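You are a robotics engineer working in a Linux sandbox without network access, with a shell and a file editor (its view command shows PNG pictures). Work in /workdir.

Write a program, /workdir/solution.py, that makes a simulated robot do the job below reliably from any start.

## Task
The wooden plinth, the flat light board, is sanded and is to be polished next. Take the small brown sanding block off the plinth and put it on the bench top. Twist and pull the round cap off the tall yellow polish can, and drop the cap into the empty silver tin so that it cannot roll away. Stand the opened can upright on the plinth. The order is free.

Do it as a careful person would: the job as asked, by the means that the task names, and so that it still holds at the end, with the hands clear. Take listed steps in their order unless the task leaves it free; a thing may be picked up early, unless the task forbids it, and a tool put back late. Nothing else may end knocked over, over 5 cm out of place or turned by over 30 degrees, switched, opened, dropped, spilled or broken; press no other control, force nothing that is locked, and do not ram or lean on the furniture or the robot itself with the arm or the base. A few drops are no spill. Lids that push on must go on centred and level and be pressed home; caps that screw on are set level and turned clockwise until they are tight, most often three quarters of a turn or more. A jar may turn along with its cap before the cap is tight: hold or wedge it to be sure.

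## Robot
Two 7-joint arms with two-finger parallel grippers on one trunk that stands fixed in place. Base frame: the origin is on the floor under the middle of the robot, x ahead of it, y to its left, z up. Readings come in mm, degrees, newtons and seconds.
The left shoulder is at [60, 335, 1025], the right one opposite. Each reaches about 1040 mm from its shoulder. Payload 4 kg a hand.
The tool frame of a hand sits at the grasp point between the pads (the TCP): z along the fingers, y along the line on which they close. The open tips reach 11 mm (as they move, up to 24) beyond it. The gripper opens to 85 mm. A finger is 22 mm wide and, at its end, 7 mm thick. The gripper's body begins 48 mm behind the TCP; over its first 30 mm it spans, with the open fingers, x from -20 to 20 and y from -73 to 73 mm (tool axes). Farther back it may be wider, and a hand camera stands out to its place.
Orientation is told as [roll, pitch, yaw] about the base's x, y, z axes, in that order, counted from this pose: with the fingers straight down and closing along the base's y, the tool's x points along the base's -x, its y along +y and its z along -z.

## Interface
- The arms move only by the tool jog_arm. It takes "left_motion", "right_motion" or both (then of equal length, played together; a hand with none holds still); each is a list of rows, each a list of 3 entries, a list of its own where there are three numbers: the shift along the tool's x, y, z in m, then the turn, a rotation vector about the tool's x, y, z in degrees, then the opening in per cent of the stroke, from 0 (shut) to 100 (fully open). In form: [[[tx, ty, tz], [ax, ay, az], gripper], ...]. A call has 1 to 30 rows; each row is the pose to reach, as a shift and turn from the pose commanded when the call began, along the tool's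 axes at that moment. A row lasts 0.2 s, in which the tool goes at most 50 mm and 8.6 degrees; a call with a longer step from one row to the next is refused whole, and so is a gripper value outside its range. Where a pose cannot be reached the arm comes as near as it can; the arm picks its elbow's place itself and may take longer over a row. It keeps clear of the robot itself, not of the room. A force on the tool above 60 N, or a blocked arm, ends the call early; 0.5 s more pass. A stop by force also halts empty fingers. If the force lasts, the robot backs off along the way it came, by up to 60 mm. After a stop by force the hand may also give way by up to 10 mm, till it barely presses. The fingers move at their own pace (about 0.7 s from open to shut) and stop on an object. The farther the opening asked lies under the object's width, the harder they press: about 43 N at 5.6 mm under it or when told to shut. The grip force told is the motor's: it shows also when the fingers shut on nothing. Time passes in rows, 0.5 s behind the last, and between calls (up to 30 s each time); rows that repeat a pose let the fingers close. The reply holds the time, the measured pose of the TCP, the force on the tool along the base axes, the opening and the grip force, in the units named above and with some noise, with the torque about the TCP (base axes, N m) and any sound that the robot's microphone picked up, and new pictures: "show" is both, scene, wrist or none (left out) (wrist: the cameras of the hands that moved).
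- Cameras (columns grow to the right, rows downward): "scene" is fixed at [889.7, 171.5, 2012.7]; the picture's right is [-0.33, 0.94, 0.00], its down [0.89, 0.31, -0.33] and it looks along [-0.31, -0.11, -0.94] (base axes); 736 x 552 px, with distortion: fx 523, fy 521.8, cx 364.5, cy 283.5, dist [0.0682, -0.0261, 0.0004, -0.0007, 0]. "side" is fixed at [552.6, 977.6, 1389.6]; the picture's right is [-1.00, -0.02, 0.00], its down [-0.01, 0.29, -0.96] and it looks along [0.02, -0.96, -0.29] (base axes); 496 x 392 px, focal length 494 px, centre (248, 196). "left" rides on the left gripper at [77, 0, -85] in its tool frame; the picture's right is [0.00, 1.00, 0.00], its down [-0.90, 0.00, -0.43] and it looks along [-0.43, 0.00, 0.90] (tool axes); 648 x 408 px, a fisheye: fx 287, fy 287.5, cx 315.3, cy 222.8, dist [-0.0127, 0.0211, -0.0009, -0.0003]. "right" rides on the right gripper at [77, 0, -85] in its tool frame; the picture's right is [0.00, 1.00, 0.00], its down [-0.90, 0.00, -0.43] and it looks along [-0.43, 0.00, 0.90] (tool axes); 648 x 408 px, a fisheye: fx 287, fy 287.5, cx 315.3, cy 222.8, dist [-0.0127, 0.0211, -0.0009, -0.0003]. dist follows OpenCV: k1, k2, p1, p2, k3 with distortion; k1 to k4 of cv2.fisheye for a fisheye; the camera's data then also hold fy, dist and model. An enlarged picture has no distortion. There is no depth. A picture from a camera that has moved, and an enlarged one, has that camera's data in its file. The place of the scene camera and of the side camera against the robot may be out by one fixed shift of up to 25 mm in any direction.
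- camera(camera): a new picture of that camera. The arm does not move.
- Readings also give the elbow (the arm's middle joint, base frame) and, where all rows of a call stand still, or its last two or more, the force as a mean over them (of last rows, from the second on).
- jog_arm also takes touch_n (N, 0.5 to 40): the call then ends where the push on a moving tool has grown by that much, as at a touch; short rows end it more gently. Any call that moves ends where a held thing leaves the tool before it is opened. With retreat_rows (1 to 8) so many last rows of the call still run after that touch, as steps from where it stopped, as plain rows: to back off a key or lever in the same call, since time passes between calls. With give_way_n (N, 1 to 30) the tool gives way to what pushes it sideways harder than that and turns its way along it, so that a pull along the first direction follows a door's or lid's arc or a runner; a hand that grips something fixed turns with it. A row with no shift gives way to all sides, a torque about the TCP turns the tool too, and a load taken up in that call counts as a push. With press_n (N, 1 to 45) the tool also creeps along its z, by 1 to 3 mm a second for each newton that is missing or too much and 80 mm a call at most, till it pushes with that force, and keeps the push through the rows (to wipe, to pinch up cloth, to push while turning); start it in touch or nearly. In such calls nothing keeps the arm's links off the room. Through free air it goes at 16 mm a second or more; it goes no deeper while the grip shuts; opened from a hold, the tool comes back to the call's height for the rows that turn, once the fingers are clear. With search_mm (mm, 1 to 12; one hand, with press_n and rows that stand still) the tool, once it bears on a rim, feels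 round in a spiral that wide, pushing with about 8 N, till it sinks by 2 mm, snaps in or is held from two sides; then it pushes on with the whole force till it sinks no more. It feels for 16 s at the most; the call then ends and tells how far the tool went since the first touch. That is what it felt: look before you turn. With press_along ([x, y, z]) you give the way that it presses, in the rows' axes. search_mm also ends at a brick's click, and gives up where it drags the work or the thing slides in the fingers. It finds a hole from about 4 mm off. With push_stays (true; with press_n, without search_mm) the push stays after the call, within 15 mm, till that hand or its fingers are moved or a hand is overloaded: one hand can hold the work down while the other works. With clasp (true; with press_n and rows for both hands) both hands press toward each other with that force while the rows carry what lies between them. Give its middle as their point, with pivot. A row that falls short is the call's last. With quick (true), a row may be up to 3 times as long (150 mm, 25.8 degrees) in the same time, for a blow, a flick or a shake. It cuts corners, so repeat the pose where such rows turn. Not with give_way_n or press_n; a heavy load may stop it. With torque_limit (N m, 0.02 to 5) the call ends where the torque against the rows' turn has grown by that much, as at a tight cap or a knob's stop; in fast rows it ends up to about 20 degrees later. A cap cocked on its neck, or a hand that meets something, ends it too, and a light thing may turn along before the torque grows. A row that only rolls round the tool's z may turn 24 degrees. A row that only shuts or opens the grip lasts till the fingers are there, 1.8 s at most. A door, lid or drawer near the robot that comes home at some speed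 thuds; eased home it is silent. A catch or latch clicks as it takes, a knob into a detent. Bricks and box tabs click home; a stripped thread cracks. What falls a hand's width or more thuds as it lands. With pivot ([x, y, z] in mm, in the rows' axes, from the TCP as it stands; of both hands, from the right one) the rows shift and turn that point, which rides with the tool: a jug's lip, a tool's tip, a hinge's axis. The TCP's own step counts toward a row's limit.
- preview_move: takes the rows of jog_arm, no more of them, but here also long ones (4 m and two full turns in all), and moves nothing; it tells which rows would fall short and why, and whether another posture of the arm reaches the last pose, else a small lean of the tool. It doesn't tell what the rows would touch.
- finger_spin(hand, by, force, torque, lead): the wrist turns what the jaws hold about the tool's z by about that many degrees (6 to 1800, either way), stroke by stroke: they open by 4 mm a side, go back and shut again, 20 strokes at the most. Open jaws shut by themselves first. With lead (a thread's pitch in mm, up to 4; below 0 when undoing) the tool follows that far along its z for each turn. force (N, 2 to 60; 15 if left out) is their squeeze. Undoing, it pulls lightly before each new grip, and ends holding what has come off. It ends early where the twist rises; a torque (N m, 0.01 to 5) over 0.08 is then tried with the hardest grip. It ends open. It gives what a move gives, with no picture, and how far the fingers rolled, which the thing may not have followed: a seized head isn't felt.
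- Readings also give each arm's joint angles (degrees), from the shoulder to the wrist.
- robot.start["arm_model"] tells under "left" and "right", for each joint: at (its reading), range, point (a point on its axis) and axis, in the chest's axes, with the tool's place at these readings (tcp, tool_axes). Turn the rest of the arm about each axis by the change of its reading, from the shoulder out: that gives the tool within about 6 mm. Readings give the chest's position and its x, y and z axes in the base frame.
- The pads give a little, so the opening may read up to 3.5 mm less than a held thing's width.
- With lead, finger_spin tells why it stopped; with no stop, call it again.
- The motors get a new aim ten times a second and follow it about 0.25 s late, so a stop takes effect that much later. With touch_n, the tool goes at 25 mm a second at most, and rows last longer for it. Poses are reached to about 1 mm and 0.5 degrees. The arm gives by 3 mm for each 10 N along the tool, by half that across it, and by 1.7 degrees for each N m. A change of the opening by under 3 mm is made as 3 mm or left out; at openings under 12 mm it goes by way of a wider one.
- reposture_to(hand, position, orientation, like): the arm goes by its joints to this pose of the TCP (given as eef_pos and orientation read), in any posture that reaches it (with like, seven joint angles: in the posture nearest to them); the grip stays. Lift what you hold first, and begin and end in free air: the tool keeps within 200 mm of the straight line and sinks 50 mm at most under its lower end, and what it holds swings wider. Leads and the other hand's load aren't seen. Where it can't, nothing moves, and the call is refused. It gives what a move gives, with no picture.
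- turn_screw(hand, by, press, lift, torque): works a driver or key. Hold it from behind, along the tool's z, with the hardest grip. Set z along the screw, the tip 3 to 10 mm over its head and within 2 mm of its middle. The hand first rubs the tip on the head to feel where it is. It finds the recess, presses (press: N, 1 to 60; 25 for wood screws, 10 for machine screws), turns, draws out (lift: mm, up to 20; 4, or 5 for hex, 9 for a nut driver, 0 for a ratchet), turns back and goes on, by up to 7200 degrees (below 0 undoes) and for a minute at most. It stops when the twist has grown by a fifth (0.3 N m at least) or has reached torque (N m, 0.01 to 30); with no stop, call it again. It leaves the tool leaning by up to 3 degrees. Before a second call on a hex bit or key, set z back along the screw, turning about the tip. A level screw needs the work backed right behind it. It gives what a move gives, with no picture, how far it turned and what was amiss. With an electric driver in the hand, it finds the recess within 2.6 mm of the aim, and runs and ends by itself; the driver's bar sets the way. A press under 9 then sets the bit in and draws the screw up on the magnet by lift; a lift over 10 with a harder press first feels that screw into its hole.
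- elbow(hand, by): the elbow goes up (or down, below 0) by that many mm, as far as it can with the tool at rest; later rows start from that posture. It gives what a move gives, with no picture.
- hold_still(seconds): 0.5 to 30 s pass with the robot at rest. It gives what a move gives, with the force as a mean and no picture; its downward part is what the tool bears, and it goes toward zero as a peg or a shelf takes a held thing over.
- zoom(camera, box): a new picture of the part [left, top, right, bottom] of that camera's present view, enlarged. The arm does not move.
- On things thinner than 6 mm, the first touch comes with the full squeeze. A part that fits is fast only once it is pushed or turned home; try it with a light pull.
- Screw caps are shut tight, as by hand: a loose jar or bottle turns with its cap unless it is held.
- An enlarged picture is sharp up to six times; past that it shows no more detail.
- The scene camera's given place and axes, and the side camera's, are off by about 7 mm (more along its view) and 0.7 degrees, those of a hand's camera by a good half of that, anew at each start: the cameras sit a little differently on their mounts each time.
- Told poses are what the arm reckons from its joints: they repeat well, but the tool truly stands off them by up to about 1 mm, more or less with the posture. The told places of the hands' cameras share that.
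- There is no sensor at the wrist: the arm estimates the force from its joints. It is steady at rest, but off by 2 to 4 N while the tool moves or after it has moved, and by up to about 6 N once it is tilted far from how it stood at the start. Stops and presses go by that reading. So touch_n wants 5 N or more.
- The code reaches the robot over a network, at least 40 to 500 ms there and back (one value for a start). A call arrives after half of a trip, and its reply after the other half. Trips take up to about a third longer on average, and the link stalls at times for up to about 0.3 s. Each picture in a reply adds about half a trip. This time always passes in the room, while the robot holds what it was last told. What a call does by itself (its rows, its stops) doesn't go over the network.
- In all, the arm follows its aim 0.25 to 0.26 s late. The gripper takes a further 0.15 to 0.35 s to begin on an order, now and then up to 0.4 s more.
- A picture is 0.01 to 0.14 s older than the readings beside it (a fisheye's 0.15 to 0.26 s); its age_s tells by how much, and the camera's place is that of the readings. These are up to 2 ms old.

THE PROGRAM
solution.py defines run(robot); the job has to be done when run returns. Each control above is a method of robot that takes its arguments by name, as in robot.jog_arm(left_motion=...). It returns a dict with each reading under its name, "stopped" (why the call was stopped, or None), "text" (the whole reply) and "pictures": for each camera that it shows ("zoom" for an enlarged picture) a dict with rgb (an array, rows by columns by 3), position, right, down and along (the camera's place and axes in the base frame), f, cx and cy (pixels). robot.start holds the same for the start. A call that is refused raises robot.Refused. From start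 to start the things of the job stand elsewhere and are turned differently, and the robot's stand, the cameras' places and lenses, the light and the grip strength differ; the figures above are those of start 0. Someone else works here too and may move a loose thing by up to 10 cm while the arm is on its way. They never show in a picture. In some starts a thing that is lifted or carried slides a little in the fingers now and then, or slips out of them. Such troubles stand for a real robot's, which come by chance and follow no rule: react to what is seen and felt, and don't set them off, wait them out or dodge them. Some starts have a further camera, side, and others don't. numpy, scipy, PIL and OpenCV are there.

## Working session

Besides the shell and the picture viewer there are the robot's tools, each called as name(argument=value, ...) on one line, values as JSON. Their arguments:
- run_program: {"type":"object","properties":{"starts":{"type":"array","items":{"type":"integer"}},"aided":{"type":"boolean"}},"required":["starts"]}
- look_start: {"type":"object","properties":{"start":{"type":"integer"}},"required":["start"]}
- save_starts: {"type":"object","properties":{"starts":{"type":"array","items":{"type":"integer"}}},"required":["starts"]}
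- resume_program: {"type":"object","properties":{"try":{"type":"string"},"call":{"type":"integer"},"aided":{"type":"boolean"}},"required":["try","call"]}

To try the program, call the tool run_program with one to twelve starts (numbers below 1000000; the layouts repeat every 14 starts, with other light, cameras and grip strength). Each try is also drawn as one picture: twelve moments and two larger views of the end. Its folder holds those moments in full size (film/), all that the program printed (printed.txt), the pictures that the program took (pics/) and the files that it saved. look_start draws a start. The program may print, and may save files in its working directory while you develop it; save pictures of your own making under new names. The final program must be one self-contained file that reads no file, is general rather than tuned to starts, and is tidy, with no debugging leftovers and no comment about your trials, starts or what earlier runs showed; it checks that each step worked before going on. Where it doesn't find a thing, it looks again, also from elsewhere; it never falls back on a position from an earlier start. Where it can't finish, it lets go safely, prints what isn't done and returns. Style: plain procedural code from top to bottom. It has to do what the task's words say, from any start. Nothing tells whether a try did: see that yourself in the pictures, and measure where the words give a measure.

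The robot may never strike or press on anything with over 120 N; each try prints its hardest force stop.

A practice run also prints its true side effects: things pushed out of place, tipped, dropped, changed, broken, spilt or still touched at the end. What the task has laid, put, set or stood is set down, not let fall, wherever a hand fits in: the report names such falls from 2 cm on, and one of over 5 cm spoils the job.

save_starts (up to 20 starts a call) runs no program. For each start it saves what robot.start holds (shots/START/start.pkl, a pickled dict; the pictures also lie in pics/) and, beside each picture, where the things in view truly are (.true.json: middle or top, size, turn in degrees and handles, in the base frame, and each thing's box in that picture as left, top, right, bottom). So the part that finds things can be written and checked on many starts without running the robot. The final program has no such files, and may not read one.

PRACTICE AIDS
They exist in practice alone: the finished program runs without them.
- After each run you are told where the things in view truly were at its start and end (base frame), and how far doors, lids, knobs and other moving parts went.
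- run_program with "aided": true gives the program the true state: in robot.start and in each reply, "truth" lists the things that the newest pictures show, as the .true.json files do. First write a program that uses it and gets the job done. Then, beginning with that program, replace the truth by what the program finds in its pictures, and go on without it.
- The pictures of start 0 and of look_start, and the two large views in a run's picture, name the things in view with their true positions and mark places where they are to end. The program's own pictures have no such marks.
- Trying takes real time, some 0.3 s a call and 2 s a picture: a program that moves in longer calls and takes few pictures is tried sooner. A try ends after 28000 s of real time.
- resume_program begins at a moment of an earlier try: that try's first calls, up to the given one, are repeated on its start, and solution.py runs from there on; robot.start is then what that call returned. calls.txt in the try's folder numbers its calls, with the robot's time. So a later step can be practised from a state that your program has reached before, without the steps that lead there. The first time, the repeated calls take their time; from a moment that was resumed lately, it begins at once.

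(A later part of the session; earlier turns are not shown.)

```bash
cd /workdir; ls; cat dev/build.sh; wc -l src/*; cat src/a_head.py src/b_arm.py
```

```text
dev
pics
runs
shots
solution.py
src
start0
view
#!/bin/bash
cd /workdir
if [ "$1" = final ]; then cat src/*.py > solution.py; else cat src/*.py dev/wrap.py $1 > solution.py; fi
python3 -m py_compile solution.py && wc -l solution.py; rm -rf __pycache__
  161 src/a_head.py
   92 src/b_arm.py
  256 src/c_see.py
  153 src/d_find.py
  208 src/e_plan.py
  250 src/f_steps.py
 1120 total
"""Clear the plinth, open the polish can, drop its cap in the tin and stand the can on the plinth.

Lengths are in mm and angles in degrees, in the base frame. The place of a thing is [x, y, heading].
The pose of a hand is [x, y, z, heading, dip]: its fingers point along the heading, dipped under the
horizontal, with its camera on top.
"""
from collections import Counter
from contextlib import suppress
from itertools import count
from types import SimpleNamespace

import cv2
import numpy as np
from scipy.spatial.transform import Rotation

# The things of the job.
BENCH = 880.0
PLINTH = np.array([260.0, 130.0, 25.0])
BLOCK = np.array([110.0, 62.0, 30.0])
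CAN_RADIUS, CAN_BAND, CAN_SHOULDER, CAN_HEIGHT = 28.5, 146.0, 161.0, 216.0
CAP_HEIGHT = 52.0
TIN_RADIUS, TIN_HEIGHT = 50.0, 115.0

# The robot. HAND_BALLS cover an open hand and its wrist: x, y, z in tool axes, and a radius.
HANDS = ("left", "right")
SHOULDER = {"left": np.array([60.0, 335.0, 1025.0]), "right": np.array([60.0, -335.0, 1025.0])}
UPPER_ARM, FOREARM, WRIST_TO_TCP = 421.0, 314.0, 310.0
WRIST_NEAREST, WRIST_FARTHEST, WRIST_AHEAD = 285.0, 705.0, 180.0
HAND_BALLS = np.array([[0, side * y, z, r] for side in (-1, 1)
                       for y, z, r in ((45, 3, 11), (47, -15, 12), (55, -45, 19), (55, -70, 19))]
                      + [[0, 0, -72, 24], [0, 0, -115, 39], [0, 0, -155, 40], [0, 0, -205, 42], [0, 0, -255, 46],
                         [0, 0, -310, 50], [-40, 0, -97, 21], [82, 0, -96, 19], [55, 25, -150, 27],
                         [55, -25, -150, 27]], float)
REST = {"left": np.array([410.0, 300.0, 1320.0, -15.0, 45.0]), "right": np.array([410.0, -440.0, 1320.0, 12.0, 45.0])}
TRAVEL_HEIGHT = 1200.0
OPEN, SHUT = 100.0, 0.0

# How the job is done.
BLOCK_SEAT, LOW_SEAT, HIGH_SEAT, CAP_SEAT = 23.0, 70.0, 150.0, 28.0  # the TCP above a held thing's foot
DROP_HEIGHT = BENCH + TIN_HEIGHT + 22.0
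TWIST = 45.0
LEAST_ROOM = 12.0
VICE_TOP, CLUTTER_TOP = BENCH + 135.0, BENCH + 220.0
MAP_X, MAP_Y = np.arange(400.0, 1250.0, 5.0), np.arange(-1100.0, 650.0, 5.0)
WIDTHS = {"block": (56, 68), "can": (51, 61), "cap": (48, 61)}
MOST_FAILURES, MOST_ROUNDS = 5, 24
LEAST_MATCH = {"plinth": 0.45, "block": 0.45, "can": 0.42, "tin": 0.42, "cap": 0.4}

UP = np.array([0.0, 0.0, 1.0])
FINGERS_DOWN = np.diag([-1.0, 1.0, -1.0])


class Trouble(Exception):
    """A step cannot go on as planned."""


# ---------------------------------------------------------------- geometry

def length(v):
    return np.linalg.norm(v, axis=-1)


def ramp(x, zero, one):
    return np.clip((x - zero) / (one - zero), 0, 1)


def grid(*values):
    return np.stack(np.meshgrid(*values, indexing="ij"), -1).reshape(-1, len(values)).astype(float)


def level(heading):
    """Horizontal unit vectors."""
    a = np.radians(heading)
    return np.stack([np.cos(a), np.sin(a), np.zeros_like(a)], -1)


def heading_of(v):
    return np.degrees(np.arctan2(v[..., 1], v[..., 0]))


def at_height(place, z):
    return np.stack(np.broadcast_arrays(place[..., 0], place[..., 1], z), -1)


def bearing(hand, place):
    return heading_of(place[..., :2] - SHOULDER[hand][:2])


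def poses_at(place, z, heading, dip):
    return np.stack(np.broadcast_arrays(place[..., 0], place[..., 1], z, heading, dip), -1)


def raised(pose, by):
    return pose + np.array([0, 0, by, 0, 0])


def tool_axes(pose):
    """The tool's x, y and z axes, as columns."""
    flat, dip = level(pose[..., 3]), np.radians(pose[..., 4:])
    x, z = flat * np.sin(dip) + UP * np.cos(dip), flat * np.cos(dip) - UP * np.sin(dip)
    return np.stack([x, np.cross(z, x), z], -1)


def outside(place, size, points):
    """How far points lie outside the footprint of a box; below 0 inside."""
    offset = at_height(points, 0.0) - at_height(place, 0.0)
    return np.maximum(np.abs(offset @ level(place[2])) - size[0] / 2,
                      np.abs(offset @ level(place[2] + 90)) - size[1] / 2)


def support(job, points):
    """Height of the surface under points: the plinth's top or the bench."""
    if "plinth" not in job.places:
        return np.full(points.shape[:-1], BENCH)
    return BENCH + PLINTH[2] * (outside(job.places["plinth"], PLINTH, points) < 0)


def has_heading(job, name):
    return name in ("plinth", "block") or name == "cap" and job.cap_lies


def foot_of(job, name):
    """The middle of a thing's underside, where it stands or as the left hand holds the can."""
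    if job.held["left"] == name == "can":
        return job.pose["left"][:3] - job.seat["left"] * UP
    return at_height(job.places[name], BENCH if name == "plinth" else support(job, job.places[name]))


def wrist_of(poses):
    return poses[..., :3] - WRIST_TO_TCP * tool_axes(poses)[..., 2]


def corner(side, other_side, opposite):
    """The angle between two sides of a triangle, in radians."""
    return np.arccos(np.clip((side ** 2 + other_side ** 2 - opposite ** 2) / (2 * side * other_side), -1, 1))


def elbow_up(hand, pose):
    """The joint angles that reach a pose with the elbow straight up and the wrist rolled least."""
    wrist = wrist_of(pose) - SHOULDER[hand]
    upper = np.degrees(np.arccos(wrist[2] / length(wrist)) - corner(UPPER_ARM, length(wrist), FOREARM))
    bend = 180 - np.degrees(corner(UPPER_ARM, FOREARM, length(wrist)))
    forearm = Rotation.from_euler("ZY", [heading_of(wrist), upper + bend], degrees=True).as_matrix()
    roll, tilt, spin = Rotation.from_matrix(forearm.T @ tool_axes(pose) * [-1, -1, 1]).as_euler("ZYZ", degrees=True)
    if abs(roll) > 90:
        roll, tilt, spin = roll - 180 * np.sign(roll), -tilt, spin - 180 * np.sign(spin)
    mirror = 1 if hand == "left" else -1
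    return np.array([-mirror * heading_of(wrist), upper, 0, bend, mirror * roll, tilt, mirror * spin])


def arm_balls(hand, poses):
    """Centres and radii of balls that cover the hand and, with the elbow up, the forearm."""
    axes, wrist = tool_axes(poses), wrist_of(poses)
    span = length(SHOULDER[hand] - wrist)[..., None]
    back = (SHOULDER[hand] - wrist) / span
    up = UP - back * back[..., 2:]
    bend = corner(span, FOREARM, UPPER_ARM)
    forearm = back * np.cos(bend) + 0.7 * np.sin(bend) * up / length(up)[..., None]
    centres = [poses[..., None, :3] + HAND_BALLS[:, :3] @ np.swapaxes(axes, -1, -2),
               wrist[..., None, :] + np.array([[80.0], [160.0], [240.0]]) * forearm[..., None, :]]
    return np.concatenate(centres, -2), np.r_[HAND_BALLS[:, 3], 45, 45, 45]


# ---------------------------------------------------------------- moving the arms

def measured(job, hand):
    """The TCP and the tool's axes as last read."""
    turn = Rotation.from_euler("xyz", job.readings[hand + "_orientation"], degrees=True)
    return np.array(job.readings[hand + "_eef_pos"], float), turn.as_matrix() @ FINGERS_DOWN


def width(job, hand):
    return job.readings[hand + "_gripper_width"]


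def take_stock(job, hand):
    """Count further moves from where the hand really is."""
    tcp, axes = job.told[hand] = measured(job, hand)
    job.pose[hand] = np.r_[tcp, heading_of(np.cross(UP, axes[:, 1])), np.degrees(np.arctan2(-axes[2, 2], axes[2, 0]))]


def jog(job, paths, **options):
    """Play one pose a row for each hand in paths; returns why the call was stopped, or None."""
    motions = {}
    for hand, path in paths.items():
        tcp, axes = job.told[hand]
        shifts = (path[:, :3] - tcp) @ axes / 1000
        turns = np.degrees(Rotation.from_matrix(axes.T @ tool_axes(path)).as_rotvec())
        motions[hand + "_motion"] = [[s.tolist(), t.tolist(), job.opening[hand]] for s, t in zip(shifts, turns)]
    job.readings = job.robot.jog_arm(**motions, **options)
    for hand, path in paths.items():
        job.pose[hand], job.told[hand] = path[-1], (path[-1, :3], tool_axes(path[-1]))
        if job.readings["stopped"]:
            take_stock(job, hand)
    return job.readings["stopped"]


def steps_to(start, goal, step, turn):
    rows = np.ceil(max(length(goal[:3] - start[:3]) / step, length(goal[3:] - start[3:]) / turn, 1))
    return np.linspace(start, goal, int(rows) + 1)[1:]


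def move(job, hand, goal, step=30.0, turn=6.0):
    """Go straight to a pose, step mm and turn degrees a row at the most, and come to rest there."""
    for _ in range(2):
        path = np.vstack([steps_to(job.pose[hand], goal, step, turn), goal])
        for first in range(0, len(path), 30):
            stopped = jog(job, {hand: path[first:first + 30]})
            if stopped:
                raise Trouble(f"the {hand} hand {stopped}")
        if length(measured(job, hand)[0] - goal[:3]) < 8:
            return
        take_stock(job, hand)
    raise Trouble(f"the {hand} hand does not get to {goal[:3].round()}")


def lower(job, hand, z):
    """Go straight down to z at the most; tells whether something was touched on the way."""
    path = steps_to(job.pose[hand], raised(job.pose[hand], z - job.pose[hand][2]), 3.0, 1.0)
    return any(jog(job, {hand: path[first:first + 30]}, touch_n=7) for first in range(0, len(path), 30))


def set_fingers(job, hand, opening):
    job.opening[hand] = opening
    for _ in range(2):
        if not jog(job, {hand: np.tile(job.pose[hand], (3, 1))}):
            return


def swing_to(job, hand, pose):
    """Bring the empty hand to a pose high over the bench by the arm's joints, so that the elbow ends up on top."""
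    angles = Rotation.from_matrix(tool_axes(pose) @ FINGERS_DOWN).as_euler("xyz", degrees=True)
    try:
        job.readings = job.robot.reposture_to(hand=hand, position=pose[:3].tolist(), orientation=angles.tolist(),
                                              like=elbow_up(hand, pose).tolist())
    except job.robot.Refused:
        return move(job, hand, pose)
    take_stock(job, hand)
    if length(job.pose[hand] - pose) > 8:
        raise Trouble(f"the {hand} hand does not get to {pose[:3].round()}")


def back_out(job, hand):
    """Leave by the way the hand came in."""
    while job.way_out[hand]:
        move(job, hand, job.way_out[hand].pop(), step=20.0)


def withdraw(job, hand):
    """Bring the empty hand to its resting place."""
    back_out(job, hand)
    if length(job.pose[hand] - REST[hand]) > 8:
        swing_to(job, hand, REST[hand])
```

```bash
cd /workdir; cat src/c_see.py src/d_find.py
```

```text
# ---------------------------------------------------------------- pictures

def project(cam, points):
    """Pixels of points."""
    d = (points - cam["position"]) @ np.array([cam["right"], cam["down"], cam["along"]]).T
    if cam.get("model") == "fisheye":
        r = np.hypot(d[..., 0], d[..., 1]) + 1e-9
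        angle = np.arctan2(r, d[..., 2])
        scale = angle * np.polyval(np.r_[cam["dist"][::-1], 1], np.minimum(angle, 1.5) ** 2) / r
    else:
        scale = 1 / np.maximum(d[..., 2], 1)
    return np.stack([cam["cx"] + cam["f"] * d[..., 0] * scale,
                     cam["cy"] + cam.get("fy", cam["f"]) * d[..., 1] * scale], -1).astype(np.float32)


def sample(layer, pixels):
    return cv2.remap(layer, pixels, None, cv2.INTER_LINEAR)


def tints(rgb):
    """Log ratios red/green and green/blue, and log brightness."""
    r, g, b = np.moveaxis(np.log(cv2.GaussianBlur(rgb.astype(np.float32), (0, 0), 0.8) + 4), 2, 0)
    return np.dstack([r - g, g - b, g])


def bench_tint(cam):
    """The bench's own colour in a camera that overlooks it."""
    points = at_height(grid(np.arange(650, 1050, 10), np.arange(-500, 250, 10)), BENCH)
    found = sample(tints(cam["rgb"]), project(cam, points[None]))[0]
    return np.median(found[found[:, 2] > 3], 0)


def without(view, centres, radii):
    """The view with what these balls cover marked as not to be trusted."""
    clear, ranges = view["clear"].copy(), length(centres - view["position"])
    for pixel, radius in zip(project(view, centres), 1.15 * view["f"] * radii / ranges):
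        cv2.circle(clear, (int(pixel[0]), int(pixel[1])), int(radius) + 2, 0, -1)
    return dict(view, clear=clear)


def without_drum(view, foot, radius, height):
    return without(view, foot + np.linspace(0, height, 12)[:, None] * UP, radius)


def make_view(cam, tint, tcp, axes, gap):
    """A hand camera's picture with a layer for each colour, and the mask of what the fingers leave clear."""
    red, warm, light = np.moveaxis(tints(cam["rgb"]) - tint, 2, 0)
    clear = cv2.erode((cv2.blur(cam["rgb"].max(2), (9, 9)) > 7).astype(np.float32), np.ones((9, 9)))
    for side in (-1, 1):
        pad = grid([-12, 12], side * (gap / 2 + np.array([-1, 14])), np.linspace(-35, 20, 6))
        links = grid([-18, 18], side * np.array([gap / 2 - 3, 75]), np.linspace(-75, -28, 6))
        for box in (pad, links):
            cv2.fillConvexPoly(clear, cv2.convexHull(project(cam, tcp + box @ axes.T).astype(np.int32)), 0)
    yellow = ramp(warm, 0.38, 0.62) * ramp(np.abs(red), 0.4, 0.25)
    grey = ramp(-red - warm, 0.08, 0.24)
    orange = ramp(warm, 0.06, 0.16) * ramp(red, -0.02, 0.03) * ramp(red, 0.35, 0.25) * (1 - yellow)
    hollow = ramp(red, -0.05, -0.12) * ramp(red, -0.45, -0.3) * ramp(light, -0.2, -0.75)
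    fan = tool_axes(poses_at(np.zeros(2), 0, *grid(np.arange(-64, 65), np.arange(-45, 39)).T))[..., 2]
    fan = fan @ np.array([cam["along"], cam["right"], -cam["down"]])
    rays = fan[sample(yellow * clear * (1 - hollow), project(cam, cam["position"] + fan[None]))[0] > 0.7]
    return dict(cam, clear=clear, yellow=yellow, grey=grey, orange=orange, hollow=hollow, light=light,
                blue=ramp(warm, -0.35, -0.5), painted=yellow + grey / 2, yellow_rays=rays[::len(rays) // 120 + 1])


def speckle_view(view, centre, half):
    """The view redrawn from straight above at 1.5 mm a pixel, with a layer for the block's speckle."""
    height = view["position"][2] - centre[2]
    n = int(half / 1.5)
    offsets = np.arange(-n, n + 1) * 1.5
    pixels = project(view, centre + at_height(grid(offsets, offsets), 0.0).reshape(2 * n + 1, 2 * n + 1, 3))
    light = cv2.GaussianBlur(np.log(view["rgb"].mean(2, dtype=np.float32) + 8), (0, 0), 0.6 * view["f"] / height)
    grain = cv2.cornerMinEigenVal(cv2.GaussianBlur(sample(light, pixels), (0, 0), 0.6), 4)
    orange = cv2.GaussianBlur(sample(view["orange"], pixels), (0, 0), 1.2)
    shift = (view["position"] - centre) / 1.5
    return dict(position=view["position"], right=level(90), down=level(0), along=-UP, f=height / 1.5,
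                cx=n + shift[1], cy=n + shift[0], clear=sample(view["clear"], pixels),
                speckle=ramp(np.sqrt(np.abs(grain)), 0.013, 0.03) * ramp(orange, 0.2, 0.6))


# ---------------------------------------------------------------- matching shapes to a picture
# An outline is a set of points on a thing's silhouette, each with a direction that leads out of it.

def box_outline(eye, places, foot, size):
    points, outward = [], []
    for side in range(4):
        out, along = level(places[:, 2] + 90 * side), level(places[:, 2] + 90 * side + 90)
        middle = at_height(places, foot) + out * size[side % 2] / 2
        middle[:, 2] += size[2] * (((eye - middle) * out).sum(1) < 0)
        span = np.linspace(-0.42, 0.42, 14 if side % 2 else 8) * size[1 - side % 2]
        points.append(middle[:, None] + span[:, None] * along[:, None])
        outward.append(np.repeat(out[:, None], len(span), 1))
    return np.hstack(points), np.hstack(outward)


def ring_outline(centres, radius):
    out = level(np.arange(0, 360, 10.0))
    return centres[:, None] + radius * out, out


def drum_outline(eye, foot, axis, low, high, ends, rungs=12, gloss=0.0):
    """Outline of the can or the cap between two heights along its axis.

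    ends tells what bounds it below and above: "face" its flat end, "edge" the near edge of its side,
    None nothing. Seen steeply, a glossy side mirrors the bench up to gloss mm in from its edges.
    """
    radius = CAN_RADIUS - 2
    foot, axis = foot[:, None], np.broadcast_to(axis, foot.shape)[:, None]
    eye_height = ((eye - foot) * axis).sum(2, keepdims=True)
    toward = eye - foot - eye_height * axis
    distance = length(toward)[..., None] + 1e-6
    toward /= distance
    across = np.cross(axis, toward)
    limb = np.arccos(np.minimum(radius / distance, 1))
    heights = np.linspace(low + 3, high - 3, rungs)[:, None]
    steep = np.abs(eye_height - heights) / np.hypot(eye_height - heights, distance)
    points, outward = [], []
    for side in (-1, 1):
        out = toward * np.cos(limb) + side * across * np.sin(limb)
        points.append(foot + (radius - gloss * steep) * out + heights * axis)
        outward.append(np.repeat(out, len(heights), 1))
    arc = np.linspace(-0.85, 0.85, 12)[:, None]
    for end, height, sign in zip(ends, (low, high), (-1, 1)):
        if end:
            far = (sign * (eye_height - height) > 0) & (end == "face")
            angle = np.where(far, np.pi + arc * (np.pi - limb), arc * limb)
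            out = toward * np.cos(angle) + across * np.sin(angle)
            points.append(foot + radius * out + height * axis)
            outward.append(np.where(far, 0.8 * out + 0.6 * sign * axis, sign * axis))
    return np.hstack(points), np.hstack(outward)


def dome_outline(eye, foot, axis):
    """Outline of the opened can's bare top: part of a ball, cut off where the label ends."""
    centre = (foot + (CAN_SHOULDER - 3) * axis)[:, None]
    sight = (centre - eye) / length(centre - eye)[..., None]
    across = np.cross(sight, np.broadcast_to(axis, foot.shape)[:, None])
    across /= length(across)[..., None] + 1e-9
    arc = np.linspace(-1.3, 1.3, 16)[:, None]
    out = np.cross(across, sight) * np.cos(arc) + across * np.sin(arc)
    rim, down = drum_outline(eye, foot, axis, CAN_SHOULDER, CAN_HEIGHT, ("edge", None))
    return np.hstack([centre + (CAN_RADIUS - 5) * out, rim[:, -12:]]), np.hstack([out, down[:, -12:]])


def contrast(view, margin, **outlines):
    """How much more of the named layers lies just inside the outlines than just outside; 1 is a perfect match."""
    rises, clears = [], []
    for layer, (points, outward) in outlines.items():
        pixels = project(view, points)
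        step = project(view, points + outward) - pixels
        per_mm = view["f"] / length(points - view["position"])[..., None]
        step *= np.maximum(margin * per_mm, 1.3) / (length(step)[..., None] + 1e-3)
        clears.append(sample(view["clear"], pixels - step) * sample(view["clear"], pixels + step))
        rises.append(sample(view[layer], pixels - step) - sample(view[layer], pixels + step))
    rise, clear = np.hstack(rises), np.hstack(clears)
    return (rise * clear).sum(1) / np.maximum(clear.sum(1), 0.5 * clear.shape[1])


def covered(view, foot, axis, height, margin):
    """The share of the view's yellow that falls on each can."""
    rays, axis = view["yellow_rays"], np.broadcast_to(axis, foot.shape)
    foot_height = ((foot - view["position"]) * axis).sum(1, keepdims=True)
    offset = foot - view["position"] - foot_height * axis
    climb = axis @ rays.T
    run = np.sqrt(np.maximum(1 - climb ** 2, 1e-6))
    ahead = offset @ rays.T / run
    chord = (CAN_RADIUS + margin) ** 2 - (offset ** 2).sum(1, keepdims=True) + ahead ** 2
    slack = height / 2 + margin + np.abs(climb) / run * np.sqrt(np.maximum(chord, 0))
    return ((chord > 0) & (np.abs(ahead * climb / run - foot_height - height / 2) < slack)).sum(1) / (len(rays) + 1)


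def can_match(view, foot, axis, capped, margin):
    """How well the view shows each can. From the side, only its sole and its width tell how far away it is."""
    eye = view["position"]
    body = drum_outline(eye, foot, axis, 6, CAN_BAND, ("face", None), gloss=4.5)
    from_side = eye[2] < BENCH + CAN_HEIGHT + 50
    sole = from_side and contrast(view, margin + 2, painted=drum_outline(eye, foot, axis, 5, 12, ("face", None), 1))
    if capped:
        top = drum_outline(eye, foot, axis, CAN_BAND, CAN_HEIGHT, (None, "face"))
        return (0.45 * contrast(view, margin, yellow=top) + 0.25 * contrast(view, margin, painted=body)
                + 0.1 * sole + 0.3 * covered(view, foot, axis, CAN_HEIGHT, margin / 2))
    band = drum_outline(eye, foot, axis, CAN_BAND, CAN_SHOULDER, (None, "edge"), rungs=4, gloss=4.5)
    whole = contrast(view, margin + 2, painted=body, yellow=band, grey=dome_outline(eye, foot, axis))
    if from_side:
        return 0.85 * whole + 0.2 * sole + 0.2 * covered(view, foot, axis, CAN_SHOULDER, margin / 2)
    return 1.4 * whole


def match(job, view, name, places, margin):
    """How well the view shows the thing at each of these places."""
    eye, foot = view["position"], at_height(places, support(job, places))
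    if name == "plinth":
        return contrast(view, margin, orange=box_outline(eye, places, BENCH, PLINTH))
    if name == "block":
        return contrast(view, max(margin, 4), speckle=box_outline(eye, places, foot[:, 2], BLOCK))
    if name == "tin":
        return contrast(view, margin, hollow=ring_outline(at_height(places, BENCH + TIN_HEIGHT), TIN_RADIUS - 1))
    if name == "cap" and job.cap_lies:
        axis = level(places[:, 2])
        end = foot + CAN_RADIUS * UP - CAP_HEIGHT / 2 * axis
        return contrast(view, margin, yellow=drum_outline(eye, end, axis, 0, CAP_HEIGHT, ("face", "face")))
    if name == "cap":
        return np.maximum(contrast(view, margin, yellow=drum_outline(eye, foot, UP, 0, CAP_HEIGHT, ("face", "face"))),
                          0.85 * contrast(view, margin, yellow=ring_outline(foot + CAP_HEIGHT * UP, CAN_RADIUS - 2)))
    return can_match(view, foot, UP, job.capped, margin)


def search(score, trials, steps):
    """The best of the trials, refined, and its score. score(trials, margin) rates many at once."""
    coarse = np.concatenate([score(part, 0.8 * steps[0]) for part in np.array_split(trials, len(trials) // 3000 + 1)])
    around = grid(*[[0, -1, 1] if step else [0] for step in steps]) * steps
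    best = trials[np.argsort(-coarse)[:6]]
    for scale in (0.5, 0.5, 0.25, 0.25, 0.12, 0.12, 0.06, 0.06):
        near = best[:, None] + scale * around
        rated = score(near.reshape(-1, len(steps)), max(1.6 * scale * steps[0], 1.0)).reshape(len(best), -1)
        best = near[np.arange(len(best)), rated.argmax(1)]
    rated = (score(best, 2.0) + score(best, 6.0)) / 2
    return best[rated.argmax()], float(rated.max())


def locate(job, view, name, near=None):
    """The thing's place in a view and how well it matches; near limits the search."""
    if near is None:
        xs, ys, headings = np.arange(480, 1120, 12), np.arange(-850, 520, 12), np.arange(-90, 90, 12)
    else:
        xs, ys = near[0] + np.arange(-120, 121, 8), near[1] + np.arange(-120, 121, 8)
        headings = near[2] + (np.arange(-84, 85, 12) if name == "cap" else np.arange(-48, 49, 12))
    turns = has_heading(job, name)
    if name == "block":
        view = speckle_view(view, np.array([xs.mean(), ys.mean(), BENCH + 45]), np.ptp(ys) / 2 + 90)
    return search(lambda places, margin: match(job, view, name, places, margin),
                  grid(xs, ys, headings if turns else [0]), np.array([xs[1] - xs[0], ys[1] - ys[0], 12 * turns]))


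def mount_error(cam, tcp, axes):
    """How far a camera sits from its told place, in tool axes, going by the open fingertips in its picture."""
    view = dict(cam, clear=np.ones(cam["rgb"].shape[:2], np.float32), dark=-tints(cam["rgb"])[..., 2])
    edges = [([-9, 42.5, 10.5], [9, 42.5, 10.5], [0, -1, 0]), ([-11, 42.5, -22], [-11, 42.5, 8], [0, -1, 0]),
             ([11, 43.5, 10.5], [11, 45, 10.5], [0, 0, 1]), ([11, 49.5, 4], [11, 49.5, 9], [0, 1, 0])]
    points = np.vstack([np.linspace(a, b, 6) * [1, side, 1] for a, b, _ in edges for side in (-1, 1)])
    outward = np.vstack([np.tile(out, (6, 1)) * [1, side, 1] for _, _, out in edges for side in (-1, 1)])

    def score(errors, margin):
        outline = tcp + (points - errors[:, None]) @ axes.T, outward @ axes.T
        return contrast(view, min(margin, 1.6) / 2, dark=outline)
    return search(score, grid(*[np.arange(-10, 11, 2)] * 3), np.array([2, 2, 2]))


def can_in_hand(view, tcp, heading):
    """How the opened can sits in a hand: [its foot under the TCP, its lean forward], and how well that matches."""
    def score(seats, margin):
        lean = np.radians(seats[:, 1:])
        axis = UP * np.cos(lean) + level(heading) * np.sin(lean)
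        return can_match(view, tcp - seats[:, :1] * axis, axis, False, margin) - 3.5 * lean[:, 0] ** 2
    return search(score, grid(np.arange(50, 166, 2), np.arange(-20, 21, 1)), np.array([2, 1]))


# ---------------------------------------------------------------- finding things

def other(hand):
    return HANDS[1 - HANDS.index(hand)]


def nearer_hand(place):
    """The left hand has the larger share of the bench, as the things of the job stand more on the right."""
    return "left" if place[1] > -160 else "right"


def look(job, hand):
    """A new view from a hand's camera, its place corrected by the fingertips that it has seen."""
    cam = dict(job.robot.camera(camera=hand)["pictures"][hand])
    tcp, axes = measured(job, hand)
    if hand not in job.tint:
        job.tint[hand] = bench_tint(cam)
    errors = job.mount_errors[hand]
    if width(job, hand) > 83 and len(errors) < 5:
        error, quality = mount_error(cam, tcp, axes)
        if quality > 0.5:
            errors.append(error)
    if errors:
        cam["position"] = cam["position"] + axes @ np.median(errors, 0)
    view = without(make_view(cam, job.tint[hand], tcp, axes, width(job, hand)),
                   *arm_balls(other(hand), job.pose[other(hand)]))
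    return without(view, tcp[None] + 15 * UP, 30.0) if job.held[hand] == "cap" else view


def undisturbed(job, view, name):
    """The view without what hides the thing or could be taken for it: the can, and the cap in the tin."""
    if name == "cap" or name != "can" and job.held["left"] == "can":
        view = without_drum(view, foot_of(job, "can"), CAN_RADIUS + 2, CAN_SHOULDER)
    looks_in = "tin" in job.places and view["position"][2] > BENCH + 2 * TIN_HEIGHT
    if name in ("can", "cap") and not job.capped and looks_in:
        view = without(view, at_height(job.places["tin"], BENCH + TIN_HEIGHT)[None], 0.7 * TIN_RADIUS)
    return view


def sighting(job, views, name, near, least):
    """The thing's place from the view that shows it best, and how far off that may be; None if no view does."""
    found = []
    for view in views:
        place, quality = locate(job, undisturbed(job, view, name), name, near)
        distance, height = length(at_height(place, BENCH) - view["position"]), view["position"][2] - BENCH
        speckle_shows = distance < min(560, 1.7 * height)
        if quality > max(LEAST_MATCH[name], least) and (name != "block" or speckle_shows):
            found.append((quality - distance / 2500, place, 6 + 0.012 * distance ** 2 / height))
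    return max(found, key=lambda entry: entry[0])[1:] if found else None


def evidence(job, views, name, state):
    """How much better the views show the thing if that state of the job is true than if it is false."""
    trials = [SimpleNamespace(**{**vars(job), state: value}) for value in (True, False)]
    true, false = [max(locate(trial, undisturbed(trial, view, name), name, job.places[name])[1] for view in views)
                   for trial in trials]
    return true - false


def see(job, views, name, near=None, least=0.0):
    """Note the thing's place; tells whether it is seen."""
    found = sighting(job, views, name, near, least)
    if found:
        job.places[name], job.doubt[name] = found
    return bool(found)


def look_over(job, spot):
    """A view of a spot from close above, with the nearer hand."""
    hand = nearer_hand(spot)
    heading = bearing(hand, spot) / 2
    nearer = np.arange(0, 400, 10)[:, None] * level(bearing(hand, spot))
    poses = poses_at(at_height(spot, 0.0) - 120 * level(heading) - nearer, TRAVEL_HEIGHT, heading, 40.0)
    withdraw(job, other(hand))
    swing_to(job, hand, poses[reaches(hand, poses).argmax()])
    return look(job, hand)


def find(job, name, *likely):
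    """Look for a thing from close above: first where it or the likely things were, then along the whole bench."""
    spots = [job.places[thing] for thing in (name,) + likely if thing in job.places]
    for spot in spots + list(grid([760], [200, -50, -300, -550])):
        views = [look_over(job, spot)]
        if see(job, views, name, np.r_[spot[:2], 0], 0.6) or see(job, views, name):
            return views
    raise Trouble(f"the {name} is nowhere to be seen")


def watch(job, hand):
    """Follow the things that either hand's camera shows well; returns this hand's view.

    A place is changed where it is seen better than before, or too far off for an error of sight.
    """
    views = {side: look(job, side) for side in HANDS}
    for name, before in list(job.places.items()):
        found = name not in job.held.values() and sighting(job, views.values(), name, before, 0.7)
        if found and found[1] < max(job.doubt[name], length(found[0][:2] - before[:2]) - job.doubt[name] / 2):
            job.places[name], job.doubt[name] = found
    return views[hand]


def any_moved(job, before):
    return any(length(job.places[name][:2] - place[:2]) > 18 for name, place in before.items())


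def map_bench(job, views):
    """Note the bench's edges, and how far each spot on it is from things that are no part of the job."""
    points = at_height(grid(MAP_X, MAP_Y), BENCH).reshape(len(MAP_X), len(MAP_Y), 3)
    distances, colours = [], []
    for view in views:
        view = without_drum(view, foot_of(job, "can"), CAN_RADIUS + 4, CAN_HEIGHT)
        view = without_drum(view, foot_of(job, "tin"), TIN_RADIUS + 4, TIN_HEIGHT)
        clear, *colour = [sample(view[layer], project(view, points)) for layer in ("clear", "grey", "blue", "light")]
        distances.append(np.where(clear > 0.5, length(points - view["position"]), np.inf))
        colours.append(colour)
    seen = np.isfinite(np.min(distances, 0))
    grey, blue, light = np.where(distances[0] < distances[1], *colours)
    strange = np.ma.array(cv2.blur(grey, (3, 3)) > 0.17, mask=~seen)
    middle = (MAP_Y > -500) & (MAP_Y < 250)
    brightness = np.ma.median(np.ma.array(light, mask=~seen)[:, middle], 1)
    rises = np.flatnonzero((brightness[3:] - brightness[:-3] > 0.25).filled(False) & (MAP_X[3:] < 700))
    rows = np.flatnonzero((strange[:, middle].mean(1) < 0.4).filled(False))
    columns = np.flatnonzero((strange[(MAP_X > 620) & (MAP_X < 1000)].mean(0) < 0.6).filled(False))
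    if len(rows) < 40 or len(columns) < 100:
        raise Trouble("the bench is not to be seen")
    front = max(rises[-1:].tolist() + [rows[0]]) + 1  # the top is brighter than the apron under its edge
    job.bench = np.array([[MAP_X[front], MAP_Y[columns[0]]], [MAP_X[rows[-1]], MAP_Y[columns[-1]]]])
    clutter = (strange.filled(False) & (from_edge(job, points) > 10)).astype(np.uint8)
    clutter = cv2.morphologyEx(clutter, cv2.MORPH_OPEN, np.ones((7, 7)))
    vice = clutter * cv2.dilate(cv2.erode((blue > 0.5).astype(np.uint8), np.ones((3, 3))), np.ones((19, 19)))
    job.clutter = [(5 * cv2.distanceTransform(1 - mask, cv2.DIST_L2, 5) - margin, top)
                   for mask, margin, top in ((vice, 0, VICE_TOP), (clutter - vice, 20, CLUTTER_TOP))]


def survey(job):
    """Take in the whole bench from the hands' resting places."""
    views = [look(job, hand) for hand in HANDS]
    if job.capped and job.pulls:
        job.capped = evidence(job, views, "can", "capped") > -0.05
    for name in ("plinth", "can") + (() if job.cap_in_tin else ("tin",)):
        if not see(job, views, name):
            find(job, name)
    map_bench(job, views)


def cap_seen_in_tin(job, view):
    """Whether a view from above the tin shows the cap's yellow in it."""
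    see(job, [view], "tin", job.places["tin"])
    spots = grid(*[np.arange(-40, 41, 4)] * 2)
    points = at_height(job.places["tin"][:2] + spots[length(spots) < 42], BENCH + CAP_HEIGHT)
    return sample(view["yellow"] * (1 - view["hollow"]), project(view, points[None])).mean() > 0.12
```

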